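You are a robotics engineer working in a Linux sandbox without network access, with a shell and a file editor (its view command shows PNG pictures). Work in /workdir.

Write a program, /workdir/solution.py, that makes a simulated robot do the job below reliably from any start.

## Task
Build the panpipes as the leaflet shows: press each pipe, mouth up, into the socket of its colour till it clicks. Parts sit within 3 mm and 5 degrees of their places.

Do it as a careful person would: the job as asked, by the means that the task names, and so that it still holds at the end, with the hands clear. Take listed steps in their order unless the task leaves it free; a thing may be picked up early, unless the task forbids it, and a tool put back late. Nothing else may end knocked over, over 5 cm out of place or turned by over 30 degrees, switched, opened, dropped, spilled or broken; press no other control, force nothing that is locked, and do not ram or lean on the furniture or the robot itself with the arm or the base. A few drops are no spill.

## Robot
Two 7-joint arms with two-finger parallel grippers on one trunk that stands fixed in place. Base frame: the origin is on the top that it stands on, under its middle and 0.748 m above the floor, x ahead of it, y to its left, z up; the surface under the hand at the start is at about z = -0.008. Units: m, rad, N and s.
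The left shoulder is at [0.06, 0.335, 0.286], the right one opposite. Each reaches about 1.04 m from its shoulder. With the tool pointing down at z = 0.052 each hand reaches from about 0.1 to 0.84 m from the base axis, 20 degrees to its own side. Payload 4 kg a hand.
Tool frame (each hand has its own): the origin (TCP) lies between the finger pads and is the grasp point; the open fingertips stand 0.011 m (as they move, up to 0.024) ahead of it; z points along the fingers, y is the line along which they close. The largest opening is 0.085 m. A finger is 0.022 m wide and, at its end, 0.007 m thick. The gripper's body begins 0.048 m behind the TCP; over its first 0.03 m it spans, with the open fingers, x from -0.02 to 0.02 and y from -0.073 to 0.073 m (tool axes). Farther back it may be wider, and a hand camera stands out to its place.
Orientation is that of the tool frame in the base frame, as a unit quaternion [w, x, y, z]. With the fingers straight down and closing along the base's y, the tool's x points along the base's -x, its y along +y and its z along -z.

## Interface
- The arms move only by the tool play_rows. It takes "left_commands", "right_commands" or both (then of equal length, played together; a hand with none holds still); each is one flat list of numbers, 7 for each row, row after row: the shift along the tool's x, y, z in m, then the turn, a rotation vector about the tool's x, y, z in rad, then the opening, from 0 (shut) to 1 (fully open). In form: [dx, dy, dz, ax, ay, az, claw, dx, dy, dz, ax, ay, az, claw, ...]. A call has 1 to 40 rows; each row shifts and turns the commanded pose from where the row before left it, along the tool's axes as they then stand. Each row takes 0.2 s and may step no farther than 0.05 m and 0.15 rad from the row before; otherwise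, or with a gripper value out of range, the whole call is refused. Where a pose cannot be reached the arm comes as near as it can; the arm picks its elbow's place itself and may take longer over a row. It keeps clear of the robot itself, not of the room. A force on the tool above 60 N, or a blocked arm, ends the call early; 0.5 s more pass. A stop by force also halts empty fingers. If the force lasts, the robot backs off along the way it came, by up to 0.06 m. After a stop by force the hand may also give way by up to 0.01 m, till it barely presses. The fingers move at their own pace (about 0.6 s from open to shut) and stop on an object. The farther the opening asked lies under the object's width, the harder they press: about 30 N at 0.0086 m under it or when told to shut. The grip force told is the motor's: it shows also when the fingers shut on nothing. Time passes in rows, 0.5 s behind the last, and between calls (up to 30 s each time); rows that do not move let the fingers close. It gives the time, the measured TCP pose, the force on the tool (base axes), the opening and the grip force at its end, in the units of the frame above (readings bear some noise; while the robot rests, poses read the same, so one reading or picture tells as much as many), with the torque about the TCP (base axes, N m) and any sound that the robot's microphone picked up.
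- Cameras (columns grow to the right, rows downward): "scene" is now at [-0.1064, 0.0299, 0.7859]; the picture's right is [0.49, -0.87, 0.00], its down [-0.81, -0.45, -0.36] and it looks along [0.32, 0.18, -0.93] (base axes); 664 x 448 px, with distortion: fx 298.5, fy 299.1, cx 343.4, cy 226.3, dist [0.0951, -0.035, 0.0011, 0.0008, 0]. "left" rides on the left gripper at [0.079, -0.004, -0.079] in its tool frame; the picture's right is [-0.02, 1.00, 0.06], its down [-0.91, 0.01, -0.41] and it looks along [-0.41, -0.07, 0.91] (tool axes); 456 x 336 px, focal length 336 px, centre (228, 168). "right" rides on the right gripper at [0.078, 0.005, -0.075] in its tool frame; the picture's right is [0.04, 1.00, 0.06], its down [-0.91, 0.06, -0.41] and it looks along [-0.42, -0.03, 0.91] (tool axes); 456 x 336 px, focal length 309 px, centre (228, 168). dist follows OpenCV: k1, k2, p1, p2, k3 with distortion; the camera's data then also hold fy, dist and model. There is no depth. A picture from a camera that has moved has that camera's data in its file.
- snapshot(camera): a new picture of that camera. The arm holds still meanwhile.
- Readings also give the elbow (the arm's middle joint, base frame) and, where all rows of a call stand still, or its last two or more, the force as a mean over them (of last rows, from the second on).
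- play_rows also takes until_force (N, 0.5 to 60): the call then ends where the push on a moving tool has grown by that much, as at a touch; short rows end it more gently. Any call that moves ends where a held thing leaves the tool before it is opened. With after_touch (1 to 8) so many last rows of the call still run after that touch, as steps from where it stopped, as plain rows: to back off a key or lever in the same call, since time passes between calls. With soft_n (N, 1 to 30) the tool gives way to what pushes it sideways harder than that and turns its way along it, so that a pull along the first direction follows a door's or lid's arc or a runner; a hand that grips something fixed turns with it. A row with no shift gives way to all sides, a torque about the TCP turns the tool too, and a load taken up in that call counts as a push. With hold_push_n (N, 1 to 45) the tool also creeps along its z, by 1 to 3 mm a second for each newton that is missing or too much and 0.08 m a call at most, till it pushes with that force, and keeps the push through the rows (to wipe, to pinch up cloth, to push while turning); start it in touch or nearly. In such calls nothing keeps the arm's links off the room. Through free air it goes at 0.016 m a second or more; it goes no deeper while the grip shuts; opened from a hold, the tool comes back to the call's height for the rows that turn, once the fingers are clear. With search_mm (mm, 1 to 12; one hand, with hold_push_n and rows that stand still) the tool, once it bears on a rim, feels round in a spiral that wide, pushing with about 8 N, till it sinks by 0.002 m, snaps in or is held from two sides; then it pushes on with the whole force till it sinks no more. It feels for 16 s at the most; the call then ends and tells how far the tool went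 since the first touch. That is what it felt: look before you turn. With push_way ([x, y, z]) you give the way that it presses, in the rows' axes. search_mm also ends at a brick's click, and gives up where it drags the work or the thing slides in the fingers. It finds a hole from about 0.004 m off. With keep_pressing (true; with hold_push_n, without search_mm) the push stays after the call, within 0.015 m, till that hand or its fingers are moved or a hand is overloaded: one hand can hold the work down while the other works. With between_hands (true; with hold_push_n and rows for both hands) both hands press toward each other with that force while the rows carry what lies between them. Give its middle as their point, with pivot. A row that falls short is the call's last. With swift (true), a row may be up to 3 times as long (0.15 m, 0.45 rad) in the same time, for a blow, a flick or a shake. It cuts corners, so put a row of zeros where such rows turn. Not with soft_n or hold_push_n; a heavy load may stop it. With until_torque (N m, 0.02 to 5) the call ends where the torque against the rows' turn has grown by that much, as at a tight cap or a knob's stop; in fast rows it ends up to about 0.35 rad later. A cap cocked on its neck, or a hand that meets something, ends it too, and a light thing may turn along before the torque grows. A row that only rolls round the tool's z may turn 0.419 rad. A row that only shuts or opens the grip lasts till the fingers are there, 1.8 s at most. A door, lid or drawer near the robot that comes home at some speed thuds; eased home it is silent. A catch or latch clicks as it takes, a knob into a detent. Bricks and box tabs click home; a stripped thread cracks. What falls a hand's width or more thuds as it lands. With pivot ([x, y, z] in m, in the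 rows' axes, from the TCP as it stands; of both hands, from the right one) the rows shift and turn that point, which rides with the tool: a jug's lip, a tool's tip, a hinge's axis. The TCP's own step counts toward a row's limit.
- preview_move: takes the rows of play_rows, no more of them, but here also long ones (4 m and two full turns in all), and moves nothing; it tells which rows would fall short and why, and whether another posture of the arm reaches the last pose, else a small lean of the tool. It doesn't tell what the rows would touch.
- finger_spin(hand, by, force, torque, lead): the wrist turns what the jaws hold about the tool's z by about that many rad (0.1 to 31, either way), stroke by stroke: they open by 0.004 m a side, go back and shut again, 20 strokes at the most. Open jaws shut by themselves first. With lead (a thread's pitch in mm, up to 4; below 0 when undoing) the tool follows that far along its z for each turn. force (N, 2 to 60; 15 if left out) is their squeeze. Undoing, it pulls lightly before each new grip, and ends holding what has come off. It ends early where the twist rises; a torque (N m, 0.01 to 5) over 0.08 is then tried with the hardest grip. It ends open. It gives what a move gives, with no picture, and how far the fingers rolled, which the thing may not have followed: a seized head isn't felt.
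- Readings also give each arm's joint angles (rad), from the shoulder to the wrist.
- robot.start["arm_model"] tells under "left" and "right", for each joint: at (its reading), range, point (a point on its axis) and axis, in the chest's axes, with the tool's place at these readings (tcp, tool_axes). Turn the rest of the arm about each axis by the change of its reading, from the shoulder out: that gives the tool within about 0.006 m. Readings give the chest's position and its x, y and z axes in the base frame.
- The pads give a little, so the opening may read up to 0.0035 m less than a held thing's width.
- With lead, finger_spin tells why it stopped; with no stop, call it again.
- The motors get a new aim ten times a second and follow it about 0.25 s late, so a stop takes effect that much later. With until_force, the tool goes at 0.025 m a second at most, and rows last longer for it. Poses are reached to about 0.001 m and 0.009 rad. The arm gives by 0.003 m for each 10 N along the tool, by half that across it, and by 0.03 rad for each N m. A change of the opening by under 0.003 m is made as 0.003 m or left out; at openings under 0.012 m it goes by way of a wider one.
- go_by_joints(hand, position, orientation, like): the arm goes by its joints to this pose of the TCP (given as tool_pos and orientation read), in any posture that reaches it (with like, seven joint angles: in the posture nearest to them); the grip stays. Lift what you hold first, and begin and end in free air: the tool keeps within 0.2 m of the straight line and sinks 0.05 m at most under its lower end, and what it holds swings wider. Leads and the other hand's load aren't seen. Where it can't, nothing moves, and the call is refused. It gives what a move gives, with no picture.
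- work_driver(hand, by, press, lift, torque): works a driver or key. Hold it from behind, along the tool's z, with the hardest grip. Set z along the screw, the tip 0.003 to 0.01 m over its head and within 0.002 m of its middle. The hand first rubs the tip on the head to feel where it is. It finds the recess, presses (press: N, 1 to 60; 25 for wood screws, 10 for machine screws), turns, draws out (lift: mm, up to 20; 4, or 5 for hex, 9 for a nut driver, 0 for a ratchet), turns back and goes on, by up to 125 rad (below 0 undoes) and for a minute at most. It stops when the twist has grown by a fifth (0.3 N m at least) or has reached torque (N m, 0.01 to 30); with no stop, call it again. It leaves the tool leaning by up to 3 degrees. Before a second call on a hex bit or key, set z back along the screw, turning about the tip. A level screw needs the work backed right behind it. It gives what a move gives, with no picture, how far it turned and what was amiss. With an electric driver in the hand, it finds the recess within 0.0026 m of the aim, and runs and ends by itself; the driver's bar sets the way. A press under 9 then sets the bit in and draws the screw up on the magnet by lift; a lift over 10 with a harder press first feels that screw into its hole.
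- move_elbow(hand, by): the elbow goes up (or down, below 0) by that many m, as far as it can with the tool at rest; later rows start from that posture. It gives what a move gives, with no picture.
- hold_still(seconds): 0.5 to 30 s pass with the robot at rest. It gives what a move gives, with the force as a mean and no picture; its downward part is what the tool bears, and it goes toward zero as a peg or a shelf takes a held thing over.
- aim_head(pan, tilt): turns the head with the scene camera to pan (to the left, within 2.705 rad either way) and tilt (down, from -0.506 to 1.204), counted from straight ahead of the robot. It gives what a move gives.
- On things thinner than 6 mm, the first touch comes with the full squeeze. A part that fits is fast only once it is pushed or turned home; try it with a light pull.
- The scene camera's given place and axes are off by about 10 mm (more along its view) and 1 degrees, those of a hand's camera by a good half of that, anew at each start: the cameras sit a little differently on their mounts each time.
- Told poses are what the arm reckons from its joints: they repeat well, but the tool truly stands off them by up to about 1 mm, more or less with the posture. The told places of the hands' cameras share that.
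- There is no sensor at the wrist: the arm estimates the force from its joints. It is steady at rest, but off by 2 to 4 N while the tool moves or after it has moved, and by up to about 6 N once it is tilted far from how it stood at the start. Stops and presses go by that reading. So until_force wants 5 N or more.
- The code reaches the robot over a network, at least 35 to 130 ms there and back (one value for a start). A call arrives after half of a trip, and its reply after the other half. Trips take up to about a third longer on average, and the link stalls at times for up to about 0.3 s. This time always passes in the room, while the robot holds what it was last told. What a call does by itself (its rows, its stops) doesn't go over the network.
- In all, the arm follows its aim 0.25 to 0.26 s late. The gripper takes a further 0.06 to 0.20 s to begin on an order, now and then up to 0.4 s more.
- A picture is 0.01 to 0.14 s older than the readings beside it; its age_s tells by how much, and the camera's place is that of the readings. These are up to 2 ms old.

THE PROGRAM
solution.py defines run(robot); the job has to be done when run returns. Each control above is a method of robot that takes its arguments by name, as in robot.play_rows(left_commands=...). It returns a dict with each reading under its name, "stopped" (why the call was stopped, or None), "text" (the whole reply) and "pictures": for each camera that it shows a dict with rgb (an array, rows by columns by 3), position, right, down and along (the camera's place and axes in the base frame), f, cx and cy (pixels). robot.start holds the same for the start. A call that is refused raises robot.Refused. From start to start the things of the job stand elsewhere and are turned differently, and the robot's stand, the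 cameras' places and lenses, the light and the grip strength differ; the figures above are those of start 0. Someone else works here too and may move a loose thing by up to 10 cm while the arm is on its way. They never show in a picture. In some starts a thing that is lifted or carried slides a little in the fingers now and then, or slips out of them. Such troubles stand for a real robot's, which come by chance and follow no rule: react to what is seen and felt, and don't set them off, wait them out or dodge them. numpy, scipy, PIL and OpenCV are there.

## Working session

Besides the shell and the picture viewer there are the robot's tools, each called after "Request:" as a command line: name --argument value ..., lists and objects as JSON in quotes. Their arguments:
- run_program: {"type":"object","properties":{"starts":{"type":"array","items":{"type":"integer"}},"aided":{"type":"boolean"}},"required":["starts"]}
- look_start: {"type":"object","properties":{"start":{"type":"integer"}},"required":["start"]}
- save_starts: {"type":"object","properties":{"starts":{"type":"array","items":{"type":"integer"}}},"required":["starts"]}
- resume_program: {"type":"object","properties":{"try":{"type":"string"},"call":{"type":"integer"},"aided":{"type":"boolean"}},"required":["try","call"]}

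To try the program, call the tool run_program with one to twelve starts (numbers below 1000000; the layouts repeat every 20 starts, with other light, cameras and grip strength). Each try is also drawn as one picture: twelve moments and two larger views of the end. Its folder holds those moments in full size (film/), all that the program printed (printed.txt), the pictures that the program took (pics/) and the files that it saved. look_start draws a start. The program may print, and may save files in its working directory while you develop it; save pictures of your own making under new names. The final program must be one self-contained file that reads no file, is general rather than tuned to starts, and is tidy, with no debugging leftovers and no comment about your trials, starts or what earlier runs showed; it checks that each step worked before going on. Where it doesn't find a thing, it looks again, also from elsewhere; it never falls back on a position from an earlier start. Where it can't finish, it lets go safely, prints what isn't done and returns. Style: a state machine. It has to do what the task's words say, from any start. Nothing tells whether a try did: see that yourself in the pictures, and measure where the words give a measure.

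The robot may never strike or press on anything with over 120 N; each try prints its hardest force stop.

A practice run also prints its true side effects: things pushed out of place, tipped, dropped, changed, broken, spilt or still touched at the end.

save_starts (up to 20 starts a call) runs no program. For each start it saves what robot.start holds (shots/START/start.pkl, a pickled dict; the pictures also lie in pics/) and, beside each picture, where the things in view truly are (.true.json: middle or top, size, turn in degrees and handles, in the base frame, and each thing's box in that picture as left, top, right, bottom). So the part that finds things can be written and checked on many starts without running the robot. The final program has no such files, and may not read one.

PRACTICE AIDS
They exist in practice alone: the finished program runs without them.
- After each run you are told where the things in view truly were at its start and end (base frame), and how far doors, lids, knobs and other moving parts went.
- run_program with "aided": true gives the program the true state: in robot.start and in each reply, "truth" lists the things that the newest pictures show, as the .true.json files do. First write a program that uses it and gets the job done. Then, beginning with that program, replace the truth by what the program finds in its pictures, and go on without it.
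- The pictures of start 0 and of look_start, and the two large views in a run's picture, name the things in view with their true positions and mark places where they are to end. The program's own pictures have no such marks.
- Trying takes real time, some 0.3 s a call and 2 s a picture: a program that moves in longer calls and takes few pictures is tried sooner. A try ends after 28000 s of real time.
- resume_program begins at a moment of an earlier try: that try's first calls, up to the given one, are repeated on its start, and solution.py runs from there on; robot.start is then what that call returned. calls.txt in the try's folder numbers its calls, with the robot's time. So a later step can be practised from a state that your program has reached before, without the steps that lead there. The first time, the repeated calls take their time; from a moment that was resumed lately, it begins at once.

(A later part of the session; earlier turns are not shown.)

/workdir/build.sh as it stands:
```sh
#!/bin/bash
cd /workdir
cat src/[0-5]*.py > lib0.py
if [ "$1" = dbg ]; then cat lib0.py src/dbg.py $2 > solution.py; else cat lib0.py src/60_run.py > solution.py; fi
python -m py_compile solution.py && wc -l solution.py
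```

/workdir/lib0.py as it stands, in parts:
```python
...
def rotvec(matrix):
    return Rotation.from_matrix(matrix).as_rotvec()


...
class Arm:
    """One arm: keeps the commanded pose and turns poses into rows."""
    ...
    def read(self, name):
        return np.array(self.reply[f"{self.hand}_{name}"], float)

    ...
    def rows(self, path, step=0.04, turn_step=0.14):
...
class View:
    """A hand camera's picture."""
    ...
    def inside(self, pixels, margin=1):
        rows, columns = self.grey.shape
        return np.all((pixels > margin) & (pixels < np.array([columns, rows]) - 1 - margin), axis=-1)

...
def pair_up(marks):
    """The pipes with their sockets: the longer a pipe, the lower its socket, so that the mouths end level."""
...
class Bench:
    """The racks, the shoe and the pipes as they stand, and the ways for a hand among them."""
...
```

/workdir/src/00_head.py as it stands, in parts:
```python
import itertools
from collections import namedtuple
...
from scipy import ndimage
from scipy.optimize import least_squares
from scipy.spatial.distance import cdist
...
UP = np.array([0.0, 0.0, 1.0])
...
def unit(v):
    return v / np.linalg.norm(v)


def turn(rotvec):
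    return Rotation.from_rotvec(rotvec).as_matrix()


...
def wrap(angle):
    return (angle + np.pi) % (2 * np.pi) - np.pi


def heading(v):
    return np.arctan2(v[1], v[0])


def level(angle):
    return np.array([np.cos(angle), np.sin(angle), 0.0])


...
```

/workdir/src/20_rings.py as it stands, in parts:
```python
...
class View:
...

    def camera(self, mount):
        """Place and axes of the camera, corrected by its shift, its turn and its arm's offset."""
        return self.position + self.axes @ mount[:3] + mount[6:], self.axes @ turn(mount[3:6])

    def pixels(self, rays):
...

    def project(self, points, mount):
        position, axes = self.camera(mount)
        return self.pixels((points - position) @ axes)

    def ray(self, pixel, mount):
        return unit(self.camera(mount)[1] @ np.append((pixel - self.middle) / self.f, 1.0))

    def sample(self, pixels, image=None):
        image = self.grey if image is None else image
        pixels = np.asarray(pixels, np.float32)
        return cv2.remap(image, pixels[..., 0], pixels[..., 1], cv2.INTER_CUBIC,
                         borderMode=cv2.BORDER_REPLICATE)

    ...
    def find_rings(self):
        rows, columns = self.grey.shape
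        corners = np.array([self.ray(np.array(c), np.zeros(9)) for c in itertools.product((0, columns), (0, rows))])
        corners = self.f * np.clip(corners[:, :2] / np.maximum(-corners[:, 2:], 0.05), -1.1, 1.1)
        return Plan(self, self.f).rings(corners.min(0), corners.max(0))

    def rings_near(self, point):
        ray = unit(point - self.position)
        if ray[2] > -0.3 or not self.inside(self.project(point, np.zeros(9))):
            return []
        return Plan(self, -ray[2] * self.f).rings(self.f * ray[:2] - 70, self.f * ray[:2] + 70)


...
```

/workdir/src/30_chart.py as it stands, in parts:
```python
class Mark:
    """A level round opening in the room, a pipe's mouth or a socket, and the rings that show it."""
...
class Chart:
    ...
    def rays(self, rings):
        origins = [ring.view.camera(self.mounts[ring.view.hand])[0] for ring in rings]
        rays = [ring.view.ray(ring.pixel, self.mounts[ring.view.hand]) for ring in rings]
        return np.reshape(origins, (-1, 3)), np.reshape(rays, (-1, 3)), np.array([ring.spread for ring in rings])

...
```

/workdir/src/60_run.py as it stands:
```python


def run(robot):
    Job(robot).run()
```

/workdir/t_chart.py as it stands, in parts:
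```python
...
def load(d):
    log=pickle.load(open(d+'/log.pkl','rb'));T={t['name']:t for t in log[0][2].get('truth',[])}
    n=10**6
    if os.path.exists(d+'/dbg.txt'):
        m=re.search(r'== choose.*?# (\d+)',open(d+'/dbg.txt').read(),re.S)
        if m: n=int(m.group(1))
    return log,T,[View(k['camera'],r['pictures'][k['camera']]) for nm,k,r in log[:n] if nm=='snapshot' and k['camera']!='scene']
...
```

Request:
run_program --starts '[5,8,9,13]' --aided true

```text
start 5: the program ran to its end; ended at 837 s after 705 calls; force stops 0; side effects: pipe a was dropped, not set down; picture: runs/013_start5/film.png
truly, at the start (base frame, m): red banded pipe middle [0.314, 0.236, 0.1], turned -80.0 degrees; orange banded pipe middle [0.283, -0.196, 0.09], turned -80.0 degrees; yellow banded pipe middle [0.335, -0.187, 0.082], turned -80.0 degrees; green banded pipe middle [0.157, 0.208, 0.079], turned -80.0 degrees; teal banded pipe middle [0.262, 0.227, 0.072], turned -80.0 degrees; blue banded pipe middle [0.209, 0.217, 0.066], turned -80.0 degrees; purple banded pipe middle [0.231, -0.205, 0.06], turned -80.0 degrees; panpipe shoe middle [0.204, 0.003, 0.072], turned -80.0 degrees; leaflet middle [0.529, 0.013, 0.124], turned -86.0 degrees; handbell middle [0.494, 0.35, 0.066], turned 177.0 degrees
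truly, at the end (base frame, m): red banded pipe middle [0.193, 0.067, 0.114], turned -40.0 degrees; orange banded pipe middle [0.197, 0.044, 0.124], turned -13.0 degrees; yellow banded pipe middle [0.414, -0.021, 0.008], turned 20.0 degrees; green banded pipe middle [0.214, 0.109, 0.075], turned -24.0 degrees; teal banded pipe middle [0.28, -0.062, 0.013], turned 35.0 degrees; blue banded pipe middle [0.328, 0.132, 0.007], turned -80.0 degrees; purple banded pipe middle [0.3, 0.005, 0.007], turned 135.0 degrees; handbell middle [0.494, 0.35, 0.066], turned 177.0 degrees
drop purple 16 [ 0.265 -0.045  0.243]
  -> [0.32, -0.017, 0.007] 90 -45.0
drop blue 11 [0.244 0.092 0.202]
  -> [0.328, 0.132, 0.007] 90 -80.0
drop teal 19 [ 0.274 -0.017  0.24 ]
  -> [0.281, -0.061, 0.012] 95 35.0
drop green 13 [0.225 0.088 0.218]
  -> [0.214, 0.109, 0.075] 0 -24.0
drop yellow 6 [ 0.316 -0.127  0.21 ]
  -> [0.414, -0.021, 0.008] 90 20.0
drop orange 28 [0.196 0.045 0.238]
  -> [0.197, 0.044, 0.124] 0 -13.0
Not pressed home: purple, blue, teal, green, yellow, orange

start 8: the program ran to its end; ended at 867 s after 716 calls; force stops 0; side effects: pipe c was dropped, not set down; picture: runs/013_start8/film.png
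truly, at the start (base frame, m): red banded pipe middle [0.407, 0.263, 0.085], turned -95.0 degrees; orange banded pipe middle [0.27, -0.146, 0.076], turned -95.0 degrees; yellow banded pipe middle [0.319, -0.151, 0.069], turned -95.0 degrees; green banded pipe middle [0.359, 0.267, 0.065], turned -95.0 degrees; teal banded pipe middle [0.261, 0.276, 0.059], turned -95.0 degrees; blue banded pipe middle [0.31, 0.272, 0.054], turned -95.0 degrees; purple banded pipe middle [0.222, -0.142, 0.049], turned -95.0 degrees; panpipe shoe middle [0.247, 0.067, 0.059], turned -95.0 degrees; leaflet middle [0.572, -0.087, 0.122], turned -87.0 degrees; washing-up liquid middle [0.253, 0.459, 0.104], turned 174.0 degrees
truly, at the end (base frame, m): red banded pipe middle [0.373, 0.21, 0.074], turned -83.0 degrees; orange banded pipe middle [0.3, 0.007, 0.006], turned 151.0 degrees; yellow banded pipe middle [0.392, 0.078, 0.0], turned -6.0 degrees; green banded pipe middle [0.246, 0.062, 0.118], turned -160.0 degrees; teal banded pipe middle [0.316, 0.2, 0.0], turned 54.0 degrees; blue banded pipe middle [0.457, 0.137, -0.001], turned -180.0 degrees; purple banded pipe middle [0.348, -0.033, -0.001], turned -56.0 degrees; washing-up liquid middle [0.253, 0.459, 0.104], turned 174.0 degrees
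drop purple 12 [ 0.288 -0.026  0.202]
  -> [0.331, -0.026, -0.001] 90 -60.0
drop blue 18 [0.307 0.054 0.204]
  -> [0.457, 0.137, -0.001] 90 -180.0
drop teal 7 [0.279 0.194 0.185]
  -> [0.316, 0.2, 0.0] 90 54.0
drop yellow 16 [0.315 0.038 0.209]
  -> [0.392, 0.078, 0.0] 90 -6.0
drop orange 8 [ 0.288 -0.05   0.204]
  -> [0.3, 0.007, 0.006] 94 151.0
drop red 9 [0.354 0.182 0.214]
  -> [0.373, 0.21, 0.074] 0 -83.0
Not pressed home: purple, blue, teal, yellow, orange, red

start 9: the program ran to its end; ended at 897 s after 707 calls; force stops 0; side effects: none; picture: runs/013_start9/film.png
truly, at the start (base frame, m): red banded pipe middle [0.316, 0.265, 0.084], turned -77.0 degrees; orange banded pipe middle [0.31, -0.166, 0.075], turned -77.0 degrees; yellow banded pipe middle [0.268, 0.255, 0.068], turned -77.0 degrees; green banded pipe middle [0.22, 0.244, 0.064], turned -77.0 degrees; teal banded pipe middle [0.173, 0.233, 0.058], turned -77.0 degrees; blue banded pipe middle [0.358, -0.156, 0.052], turned -77.0 degrees; purple banded pipe middle [0.262, -0.177, 0.047], turned -77.0 degrees; leaflet middle [0.514, 0.115, 0.129], turned -77.0 degrees; panpipe shoe middle [0.223, 0.029, 0.058], turned -77.0 degrees; handbell middle [0.257, 0.599, 0.057], turned 15.0 degrees
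truly, at the end (base frame, m): red banded pipe middle [0.185, 0.178, 0.0], turned -78.0 degrees; orange banded pipe middle [0.215, 0.067, 0.105], turned -37.0 degrees; yellow banded pipe middle [0.05, 0.139, -0.001], turned 28.0 degrees; green banded pipe middle [0.339, 0.188, 0.003], turned 23.0 degrees; teal banded pipe middle [0.44, -0.076, -0.002], turned -162.0 degrees; blue banded pipe middle [0.358, -0.154, 0.052], turned -64.0 degrees; purple banded pipe middle [0.39, -0.103, -0.002], turned 102.0 degrees; handbell middle [0.257, 0.599, 0.057], turned 15.0 degrees
drop purple 14 [ 0.294 -0.02   0.211]
  -> [0.374, -0.03, -0.002] 90 -76.0
drop blue 3 [ 0.35  -0.134  0.16 ]
  -> [0.358, -0.154, 0.052] 0 -64.0
drop teal 22 [0.279 0.016 0.214]
  -> [0.44, -0.076, -0.002] 90 -162.0
drop green 5 [0.233 0.203 0.181]
  -> [0.238, 0.154, 0.006] 90 12.0
drop yellow 5 [0.271 0.216 0.187]
  -> [0.05, 0.139, -0.001] 90 28.0
drop red 20 [0.21  0.088 0.213]
  -> [0.185, 0.178, 0.0] 90 -78.0
Not pressed home: purple, blue, teal, green, yellow, red

start 13: the program ran to its end; ended at 874 s after 709 calls; force stops 0; side effects: pipe b was dropped, not set down; picture: runs/013_start13/film.png
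truly, at the start (base frame, m): red banded pipe middle [0.304, -0.071, 0.093], turned -83.0 degrees; orange banded pipe middle [0.254, -0.077, 0.085], turned -83.0 degrees; yellow banded pipe middle [0.304, 0.352, 0.077], turned -83.0 degrees; green banded pipe middle [0.255, 0.346, 0.074], turned -83.0 degrees; teal banded pipe middle [0.156, 0.334, 0.067], turned -83.0 degrees; blue banded pipe middle [0.205, 0.34, 0.062], turned -83.0 degrees; purple banded pipe middle [0.205, -0.083, 0.057], turned -83.0 degrees; leaflet middle [0.502, 0.157, 0.14], turned -86.0 degrees; storage tub middle [0.257, 0.605, 0.099], turned -143.0 degrees; kitchen roll middle [0.495, -0.243, 0.114], turned 31.0 degrees; panpipe shoe middle [0.186, 0.126, 0.067], turned -83.0 degrees
truly, at the end (base frame, m): red banded pipe middle [0.106, 0.192, 0.034], turned -28.0 degrees; orange banded pipe middle [0.37, 0.178, 0.008], turned 180.0 degrees; yellow banded pipe middle [0.394, 0.105, 0.008], turned 4.0 degrees; green banded pipe middle [0.187, 0.121, 0.127], turned -6.0 degrees; teal banded pipe middle [0.23, 0.285, 0.007], turned -94.0 degrees; blue banded pipe middle [0.163, 0.239, 0.007], turned 96.0 degrees; purple banded pipe middle [0.204, -0.002, 0.019], turned -105.0 degrees; kitchen roll middle [0.495, -0.243, 0.114], turned 31.0 degrees; storage tub middle [0.257, 0.605, 0.099], turned -143.0 degrees
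drop purple 5 [ 0.219 -0.037  0.176]
  -> [0.204, -0.002, 0.019] 74 -105.0
drop blue 8 [0.221 0.253 0.183]
  -> [0.159, 0.289, 0.007] 90 96.0
drop teal 6 [0.185 0.276 0.188]
  -> [0.23, 0.285, 0.007] 90 -94.0
drop yellow 15 [0.256 0.177 0.22 ]
  -> [0.394, 0.105, 0.008] 90 4.0
drop orange 13 [0.249 0.092 0.218]
  -> [0.37, 0.178, 0.008] 90 180.0
drop red 28 [0.178 0.187 0.225]
  -> [0.106, 0.192, 0.034] 109 -28.0
Not pressed home: purple, blue, teal, yellow, orange, red
```

View /workdir/runs/013_start5/film.png

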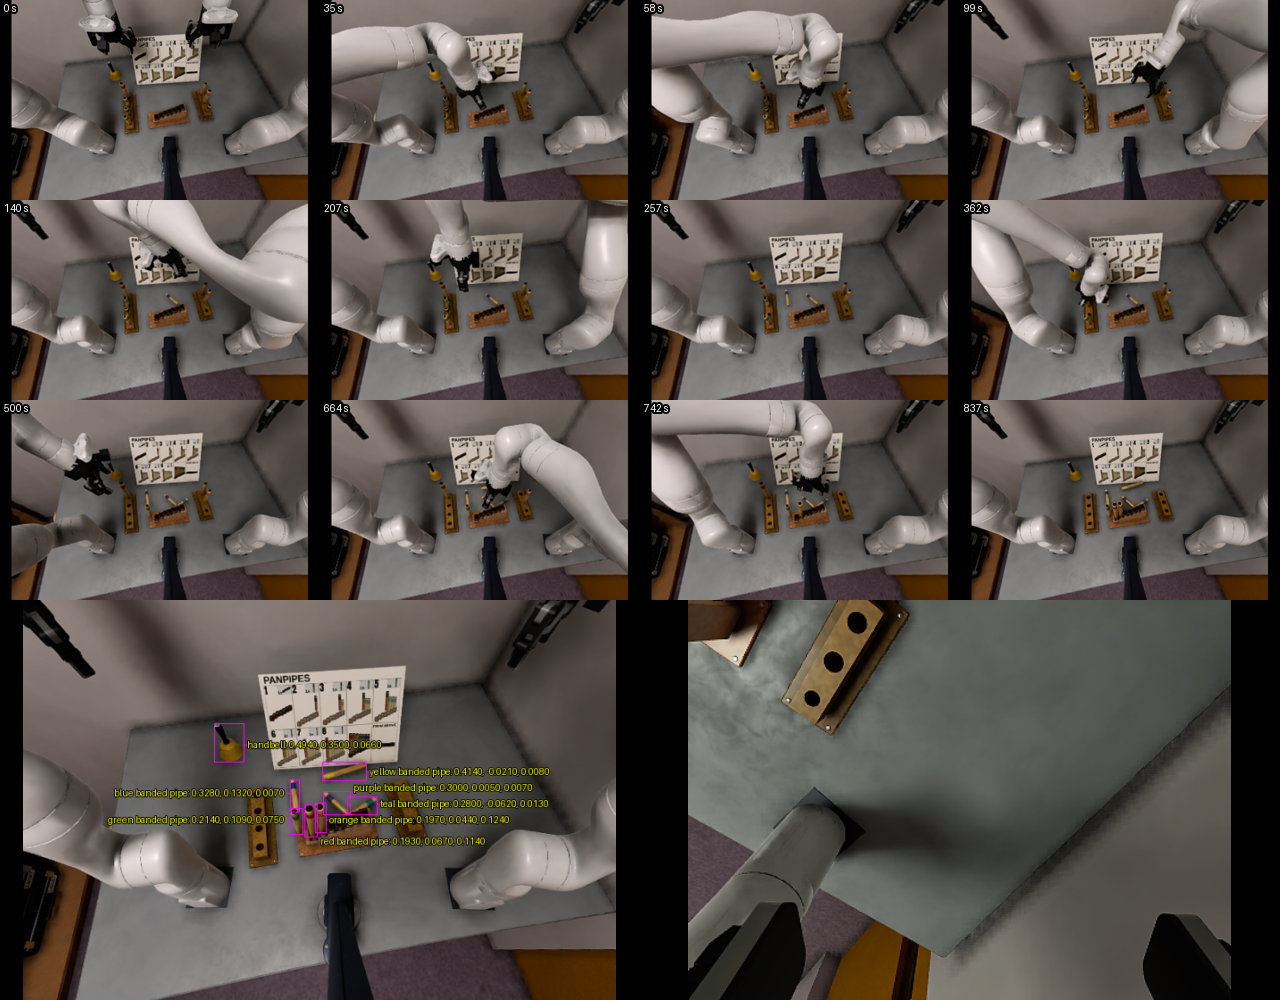

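```bash
cd /workdir; ls -la runs/013_start5/ | head -20
```

```text
total 91372
drwxr-xr-x  4 agent agent     4096 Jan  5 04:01 .
drwxr-xr-x 37 agent agent     4096 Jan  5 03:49 ..
-rw-r--r--  1 agent agent    15828 Jan  1  1970 calls.txt
-rw-r--r--  1 agent agent    49191 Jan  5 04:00 dbg.txt
drwxr-xr-x  2 agent agent     4096 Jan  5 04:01 film
-rw-r--r--  1 agent agent  1401150 Jan  1  1970 film.png
drwxr-xr-x  2 agent agent    20480 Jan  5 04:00 pics
-rw-r--r--  1 agent agent      487 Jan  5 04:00 printed.txt
-rw-r--r--  1 agent agent 91993178 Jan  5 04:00 rounds.pkl
-rw-r--r--  1 agent agent    49658 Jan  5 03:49 solution.py
```

```bash
cd /workdir; cat > t_diff.py <<'E'
import pickle,sys,numpy as np,cv2,lib0 as L
start,R=pickle.load(open(sys.argv[1]+'/rounds.pkl','rb')); k=int(sys.argv[2]); idx=[int(a) for a in sys.argv[3:]]
M=R[0]['mounts']; rows=[]
for j in range(len(R[k]['views'])):
    a,b=R[k-1]['views'][j],R[k]['views'][j]
    if a is None or b is None: print(j,'none'); continue
    o,n=L.View(a['hand'],a),L.View(b['hand'],b)
    if j%4==0: print(j,((n.position-o.position)*1e3).round(1),(L.rotvec(o.axes.T@n.axes)*1e3).round(1),np.median(n.rgb/(o.rgb+1),axis=(0,1)).round(2),np.median(n.rgb,axis=(0,1)))
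    if j in idx:
        lo,ln=[np.log(cv2.GaussianBlur(v.rgb,(0,0),1.0)+8) for v in (o,n)]
        d=ln-lo; d-=np.median(d,axis=(0,1))
        rows.append(np.hstack([o.rgb,n.rgb,np.clip(128+d*200,0,255)]))
cv2.imwrite('/tmp/m.png',np.vstack(rows)[...,::-1].astype(np.uint8))
E
OMP_NUM_THREADS=1 python t_diff.py runs/013_start13 6 2 7 10 24
```

```text
0 [-1.6 -0.2  1. ] [ 0.6 -8.1  0.9] [0.98 0.98 0.98] [90. 76. 64.]
4 [ 0.5 -0.2 -0.4] [ 0.7 -0.2  2.5] [0.9  0.9  0.89] [85. 73. 63.]
8 [0.6 0.  0.3] [1.5 0.1 0.9] [0.98 0.98 0.97] [83. 71. 59.]
12 [-0.1  0.1  0. ] [-0.8 -3.  -2.7] [1.02 1.01 1.  ] [58. 46. 31.]
16 [ 0.   0.  -0.4] [-1.6 -1.9 -2.1] [1.06 1.06 1.06] [67. 57. 49.]
20 [-0.1  1.5  0.1] [-0.9  5.9  1.4] [0.98 0.98 0.98] [72. 64. 57.]
24 [ 0.5  0.9 -0.2] [-1.2  0.3  4.8] [1.08 1.08 1.07] [63. 50. 36.]
```

View /tmp/m.png

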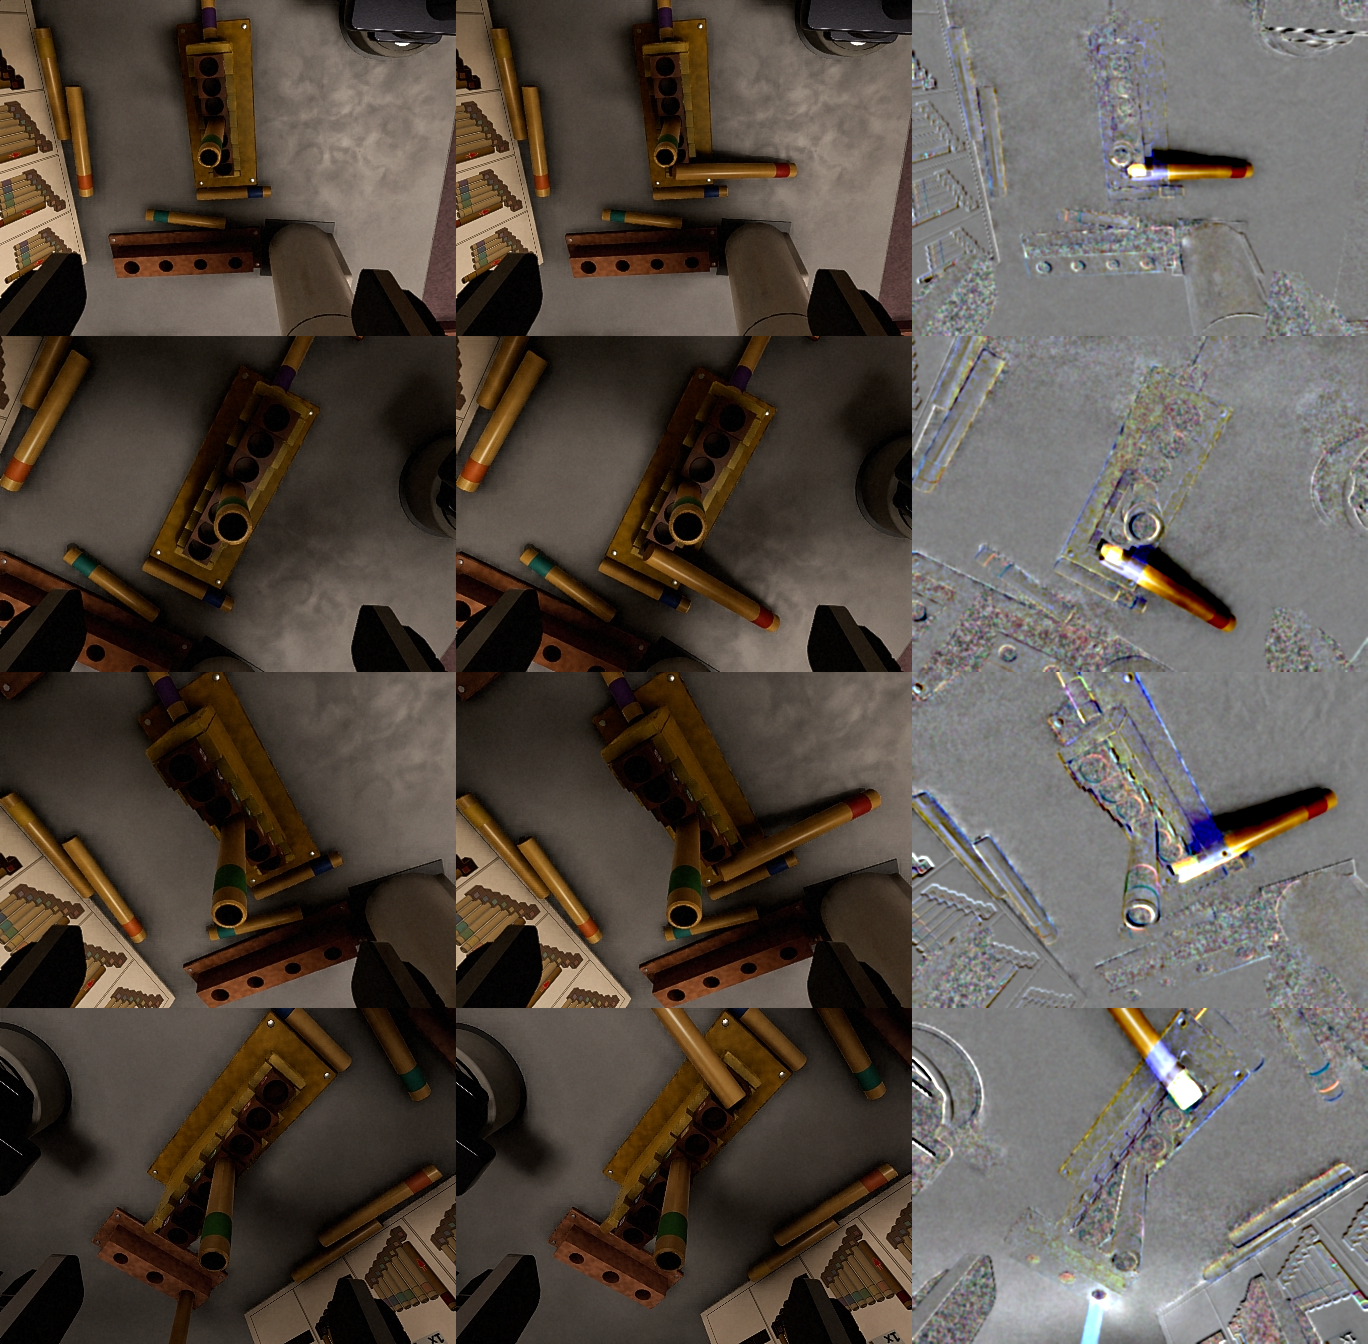

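```bash
cd /workdir; python - <<'E'
p='src/20_rings.py'; s=open(p).read()
s=s.replace('''    def camera(self, mount):
        """Place and axes of the camera, corrected by its shift, its turn and its arm's offset."""
        return self.position + self.axes @ mount[:3] + mount[6:], self.axes @ turn(mount[3:6])
''','''    def corrected(self, mount):
        """The view with the camera's shift, its turn and its arm's offset put right."""
        view = copy.copy(self)
        view.position, view.axes = self.position + self.axes @ mount[:3] + mount[6:], self.axes @ turn(mount[3:6])
        return view
''')
s=s.replace('''    def project(self, points, mount):
        position, axes = self.camera(mount)
        return self.pixels((points - position) @ axes)

    def ray(self, pixel, mount):
        return unit(self.camera(mount)[1] @ np.append((pixel - self.middle) / self.f, 1.0))
''','''    def project(self, points):
        return self.pixels((points - self.position) @ self.axes)

    def rays(self, pixels):
        rays = (pixels - self.middle) / self.f @ self.axes[:, :2].T + self.axes[:, 2]
        return rays / np.linalg.norm(rays, axis=-1, keepdims=True)
''')
s=s.replace('''np.array([self.ray(np.array(c), np.zeros(9)) for c in itertools.product((0, columns), (0, rows))])''','''self.rays(np.array(list(itertools.product((0, columns), (0, rows)))))''')
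s=s.replace("self.project(point, np.zeros(9))","self.project(point)")
open(p,'w').write(s)
p='src/30_chart.py'; s=open(p).read()
s=s.replace('''        origins = [ring.view.camera(self.mounts[ring.view.hand])[0] for ring in rings]
        rays = [ring.view.ray(ring.pixel, self.mounts[ring.view.hand]) for ring in rings]
''','''        views = [ring.view.corrected(self.mounts[ring.view.hand]) for ring in rings]
        origins, rays = [view.position for view in views], [view.rays(ring.pixel) for view, ring in zip(views, rings)]
''')
open(p,'w').write(s)
p='src/00_head.py'; s=open(p).read()
s=s.replace("import itertools","import copy\nimport itertools").replace("import least_squares","import least_squares, minimize")
open(p,'w').write(s)
E
cat > src/45_lost.py <<'E'


# ---------------------------------------------------------------- a lost pipe

def hue(rgb):
    """Colour without brightness."""
    logs = np.log(np.maximum(rgb, 0) + 6)
    return logs - logs.mean(-1, keepdims=True)


class Clue:
    """A new picture against an old one from the same place: pixels that have changed and are
    not grey speak for the lost pipe (1), grey ones against it (-1)."""

    def __init__(self, old, new, top, other_pipes, fingers):
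        self.view = new
        rows, columns = new.grey.shape
        rays = new.rays(np.dstack(np.meshgrid(np.arange(columns), np.arange(rows))))
        ground = new.position + rays * (new.position[2] - top - 0.03) / np.maximum(-rays[..., 2:], 0.1)
        now, before = (cv2.GaussianBlur(rgb, (0, 0), 1.0) for rgb in (new.rgb, old.sample(old.project(ground), old.rgb)))
        before *= np.median((now + 1) / (abs(before) + 1), axis=(0, 1))

        def change(shift):
            then = np.roll(before, shift, (0, 1))
            shadow = np.minimum(1, (now * then).sum(2) / ((then * then).sum(2) + 1))
            return np.linalg.norm(now - shadow[..., None] * then, axis=2) / (np.linalg.norm(now, axis=2) + 25)

        changed = np.clip(np.min([*map(change, itertools.product((-1, 0, 1), repeat=2))], axis=0) / 0.08 - 0.5, 0, 1)
        changed = np.where(self.cover(other_pipes), 0, 1.2 * changed - 0.2)
        coloured = np.clip(np.linalg.norm(hue(now) - np.median(hue(now), axis=(0, 1)), axis=2) / 0.15 - 0.8, 0, 1)
        self.votes = np.where(self.cover(fingers), 0, coloured * (1 + changed) - 1)

    def cover(self, balls):
        mask = np.zeros(self.view.grey.shape, np.uint8)
        depths = (balls[:, :3] - self.view.position) @ self.view.axes[:, 2]
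        for (column, row), radius, depth in zip(self.view.project(balls[:, :3]), balls[:, 3], depths):
            if depth > 0.03:
                cv2.circle(mask, (round(column), round(row)), round(1.15 * self.view.f * radius / depth + 2), 1, -1)
        return mask

    def vote(self, points):
        pixels = self.view.project(points)
        return ndimage.map_coordinates(self.votes, [pixels[..., 1], pixels[..., 0]], order=1)

    def rod_votes(self, middle, axis, length, radius):
        """Votes for the outline of a rod, piece by piece."""
        across = unit(np.cross(axis, middle - self.view.position))
        points = middle + np.linspace(-0.49, 0.49, 24)[:, None, None] * length * axis
        return self.vote(points + np.linspace(-0.9, 0.9, 5)[:, None] * radius * across).mean(1)


def find_rod(clues, top, length, radius):
    """The ends of the rod that the clues agree on, or None."""
    cell, corner = 0.006, np.array([-0.05, -0.5, top + radius])
    grid = corner + cell * np.moveaxis(np.indices((110, 175, 32)), 0, -1)
    tally = sum(clue.vote(grid) for clue in clues)
    seeds = grid.reshape(-1, 3)[np.argsort(tally, axis=None)[-400:]]
    axes = np.array([level(2.4 * i) * np.sqrt(1 - z * z) + UP * z for i, z in enumerate(np.linspace(0, 1, 400))])
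    rods = seeds[:, None, None] + axes[:, None] * length * np.linspace(-0.45, 0.45, 9)[:, None]
    scores = ndimage.map_coordinates(tally, np.moveaxis(rods - corner, -1, 0) / cell, order=1, mode="nearest").sum(2)

    def refine(seed, axis):
        def loss(x):
            ends = x.reshape(2, 3)
            middle, along = ends.mean(0), unit(ends[0] - ends[1])
            strain = (np.linalg.norm(ends[0] - ends[1]) - length) ** 2 + min(0.0, ends[:, 2].min() - top) ** 2
            return 1e4 * strain - sum(clue.rod_votes(middle, along, length, radius).mean() for clue in clues)

        start = np.append(seed + axis * length / 2, seed - axis * length / 2)
        simplex = start + np.vstack([np.zeros(6), cell * np.eye(6)])
        return minimize(loss, start, method="Nelder-Mead", options={"initial_simplex": simplex, "fatol": 0.002})

    fits = [refine(seeds[i], axes[scores[i].argmax()]) for i in np.argsort(scores.max(1))[-3:]]
    ends = min(fits, key=lambda fit: fit.fun).x.reshape(2, 3)
    middle, axis = ends.mean(0), unit(ends[0] - ends[1])
    votes = np.array([clue.rod_votes(middle, axis, length, radius) for clue in clues])
    return middle + np.outer([0.5, -0.5], axis * length), votes
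E
./build.sh dbg
cat > t_lost.py <<'E'
import pickle,sys,time,numpy as np,cv2,lib0 as L
np.set_printoptions(suppress=True,precision=3,linewidth=200)
class R_: pass
def cases(d,only=None):
    start,R=pickle.load(open(d+'/rounds.pkl','rb')); rb=R_(); rb.start=start
    arms=[L.Arm(rb,h) for h in L.HANDS]; M=R[0]['mounts']
    pipes=L.pair_up([L.Mark(a,r,[]) for a,r in R[0]['marks']]); bench=L.Bench(pipes,arms)
    for k in range(1,len(R)):
        if only and k not in only: continue
        pipe=pipes[R[k]['pipe']]; clues=[]
        others=np.vstack([np.zeros((0,4))]+[L.column(m-L.UP*p.length,m,p.radius) for p,s in zip(pipes,R[k]['seated']) for m in ([p.slot,p.home] if s else [p.slot] if p is pipe else [])])
        for a,b in zip(R[k-1]['views'],R[k]['views']):
            if a is None or b is None: continue
            o,n=[L.View(v['hand'],v).corrected(M[v['hand']]) for v in (a,b)]
            arm=arms[n.hand=='right']; pic=start['pictures'][n.hand]; C=np.array([pic['right'],pic['down'],pic['along']]).T
            p0,A0=arm.pose; A=n.axes@C.T@A0; p=n.position-A@arm.eye
            fingers=np.vstack([L.column(p+A@[0,y*1.15,-0.06],p+A@[0,y,0.012],0.014) for y in (-0.047,0.047)])
            clues.append(L.Clue(o,n,bench.top,others,fingers))
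        yield k,pipe,bench,clues,R[k]['truth'][pipe.colour+' banded pipe'],R
if __name__=='__main__':
  out={}
  for d in sys.argv[1:]:
    for k,pipe,bench,clues,t,R in cases(d):
        t0=time.time(); ends,votes=L.find_rod(clues,bench.top,pipe.length,pipe.radius); ax=L.unit(ends[0]-ends[1])
        print(d[-7:],k,pipe.colour[:6].ljust(6),'err',((ends.mean(0)-t['centre'])*1e3).round(1),'tilt %.0f/%d'%(np.degrees(np.arccos(ax[2])),t['tilt']),'dyaw %.0f'%np.degrees(L.wrap(L.heading(ax)-np.radians(t['yaw']))),
              'sum',votes.sum(0).reshape(4,-1).mean(1).round(1),'agree %.2f'%(votes.sum()/abs(votes).sum()),'%.1fs'%(time.time()-t0),flush=True)
        out[d,k]=ends
  pickle.dump(out,open('/tmp/ends_%s.pkl'%sys.argv[1][-1],'wb'))
E
export OMP_NUM_THREADS=1; (python t_lost.py runs/013_start5 runs/013_start8 > /tmp/a.txt 2>&1 &  python t_lost.py runs/013_start9 runs/013_start13 > /tmp/b.txt 2>&1; wait); cat /tmp/a.txt /tmp/b.txt
```

```text
1056 solution.py
_start5 1 purple err [ 0.5 -0.9 -1.3] tilt 87/90 dyaw -91 sum [15.3 17.4 19.4 18.8] agree 1.00 2.1s
_start5 2 blue   err [ 0.7 -0.3 -1.5] tilt 88/90 dyaw -90 sum [11.4 14.  16.7 17. ] agree 0.98 2.0s
_start5 3 teal   err [26.5 45.4 -6.6] tilt 87/95 dyaw -171 sum [ 8.9 12.3 13.4 12.5] agree 0.96 2.3s
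_start5 4 green  err [ -0.   -0.2 -10.5] tilt 0/0 dyaw -33 sum [11.2 13.3 14.8 13.7] agree 0.99 2.1s
_start5 5 yellow err [-135.9    7.9   24.6] tilt 53/90 dyaw -161 sum [13.  10.7  0.9 -3.8] agree 0.57 2.3s
_start5 6 orange err [  0.3  -0.1 -11.2] tilt 1/0 dyaw -17 sum [11.7 17.4 17.4 13.4] agree 0.95 2.4s
_start8 1 purple err [-1.2  0.3  0.9] tilt 88/90 dyaw -91 sum [18.2 19.  19.6 19.1] agree 1.00 1.9s
_start8 2 blue   err [-15.4 -34.9  28.8] tilt 29/90 dyaw -17 sum [12.5 10.9  3.3  0.4] agree 0.64 2.1s
_start8 3 teal   err [ 0.2 -0.5  0.7] tilt 90/90 dyaw 90 sum [17.2 16.9 18.1 17.3] agree 1.00 2.3s
_start8 4 yellow err [-1.9  0.3  1.7] tilt 90/90 dyaw -90 sum [16.  14.4 15.4 17.7] agree 0.99 2.3s
_start8 5 orange err [ 1.2  0.3 -1.1] tilt 86/94 dyaw 92 sum [19.  19.1 15.5 17.1] agree 0.97 2.1s
_start8 6 red    err [-2.8 -1.4 -5.2] tilt 6/0 dyaw -58 sum [11.1  7.8  4.2  2.7] agree 0.97 3.1s
_start9 1 purple err [-0.1  0.  -0.4] tilt 90/90 dyaw -90 sum [13.6 15.8 17.6 17.9] agree 1.00 2.0s
/workdir/t_lost.py:26: RuntimeWarning: invalid value encountered in scalar divide
  'sum',votes.sum(0).reshape(4,-1).mean(1).round(1),'agree %.2f'%(votes.sum()/abs(votes).sum()),'%.1fs'%(time.time()-t0),flush=True)
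_start9 2 blue   err [ 211.7 -347.9  -37.2] tilt 61/0 dyaw -144 sum [0. 0. 0. 0.] agree nan 1.8s
_start9 3 teal   err [-38.4 -24.7  -1.6] tilt 88/90 dyaw -7 sum [ 8.7  8.2 13.3 14. ] agree 1.00 1.9s
_start9 4 green  err [ 0.8  1.4 -2.3] tilt 88/90 dyaw -90 sum [15.5 19.5 19.5 17.9] agree 1.00 2.0s
_start9 5 yellow err [ 0.9 -0.9 -2.4] tilt 85/90 dyaw -89 sum [ 7.4 10.9 13.3 14.7] agree 1.00 2.1s
_start9 6 red    err [1.4 0.7 0.2] tilt 90/90 dyaw 90 sum [17.5 17.9 14.6 12. ] agree 0.98 2.3s
start13 1 purple err [ 1.8 -8.8 -0.3] tilt 61/74 dyaw -159 sum [12.7 17.5 18.  10.2] agree 0.94 2.4s
start13 2 blue   err [-0.7 -0.1  2.4] tilt 90/90 dyaw -90 sum [13.8 14.1 16.5 17.1] agree 1.00 2.4s
start13 3 teal   err [-68.7 -46.2   2.9] tilt 76/90 dyaw 95 sum [11.3 17.2 20.3 13.8] agree 0.93 2.0s
start13 4 yellow err [-0.6  1.6  0.7] tilt 90/90 dyaw -90 sum [14.8 13.2 11.8 11.6] agree 1.00 2.1s
start13 5 orange err [-1.   1.8  0.2] tilt 89/90 dyaw 89 sum [13.4 15.  15.2 13.8] agree 1.00 2.3s
start13 6 red    err [-0.4  0.2  2.4] tilt 70/109 dyaw 24 sum [16.2 16.6 18.7 14.4] agree 0.98 3.0s
```

```bash
cd /workdir; cat > t_lostv.py <<'E'
import sys,numpy as np,cv2,lib0 as L
from t_lost import cases
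rows=[]
for spec in sys.argv[1:]:
    s,k=spec.split('/')
    for k,pipe,bench,clues,t,R in cases('runs/013_start'+s,[int(k)]):
        c=np.array(t['centre']); cl=[q for q in clues if q.view.inside(q.view.project(c),50)]; cl=cl[::max(1,len(cl)//7)][:7]
        a=[];b=[]
        for q in cl:
            u=q.view.project(c); a.append(np.clip(cv2.getRectSubPix(q.view.rgb,(200,200),tuple(u))*1.6,0,255)); b.append(np.repeat(cv2.getRectSubPix((128+127*q.votes).astype(np.float32),(200,200),tuple(u))[...,None],3,2))
        while len(a)<7: a.append(a[0]*0); b.append(a[0]*0)
        rows+=[np.hstack(a),np.hstack(b)]
cv2.imwrite('/tmp/m.png',np.vstack(rows)[...,::-1].astype(np.uint8))
E
OMP_NUM_THREADS=1 python t_lostv.py 9/5 8/6 13/1
```

```text
(no output)
```

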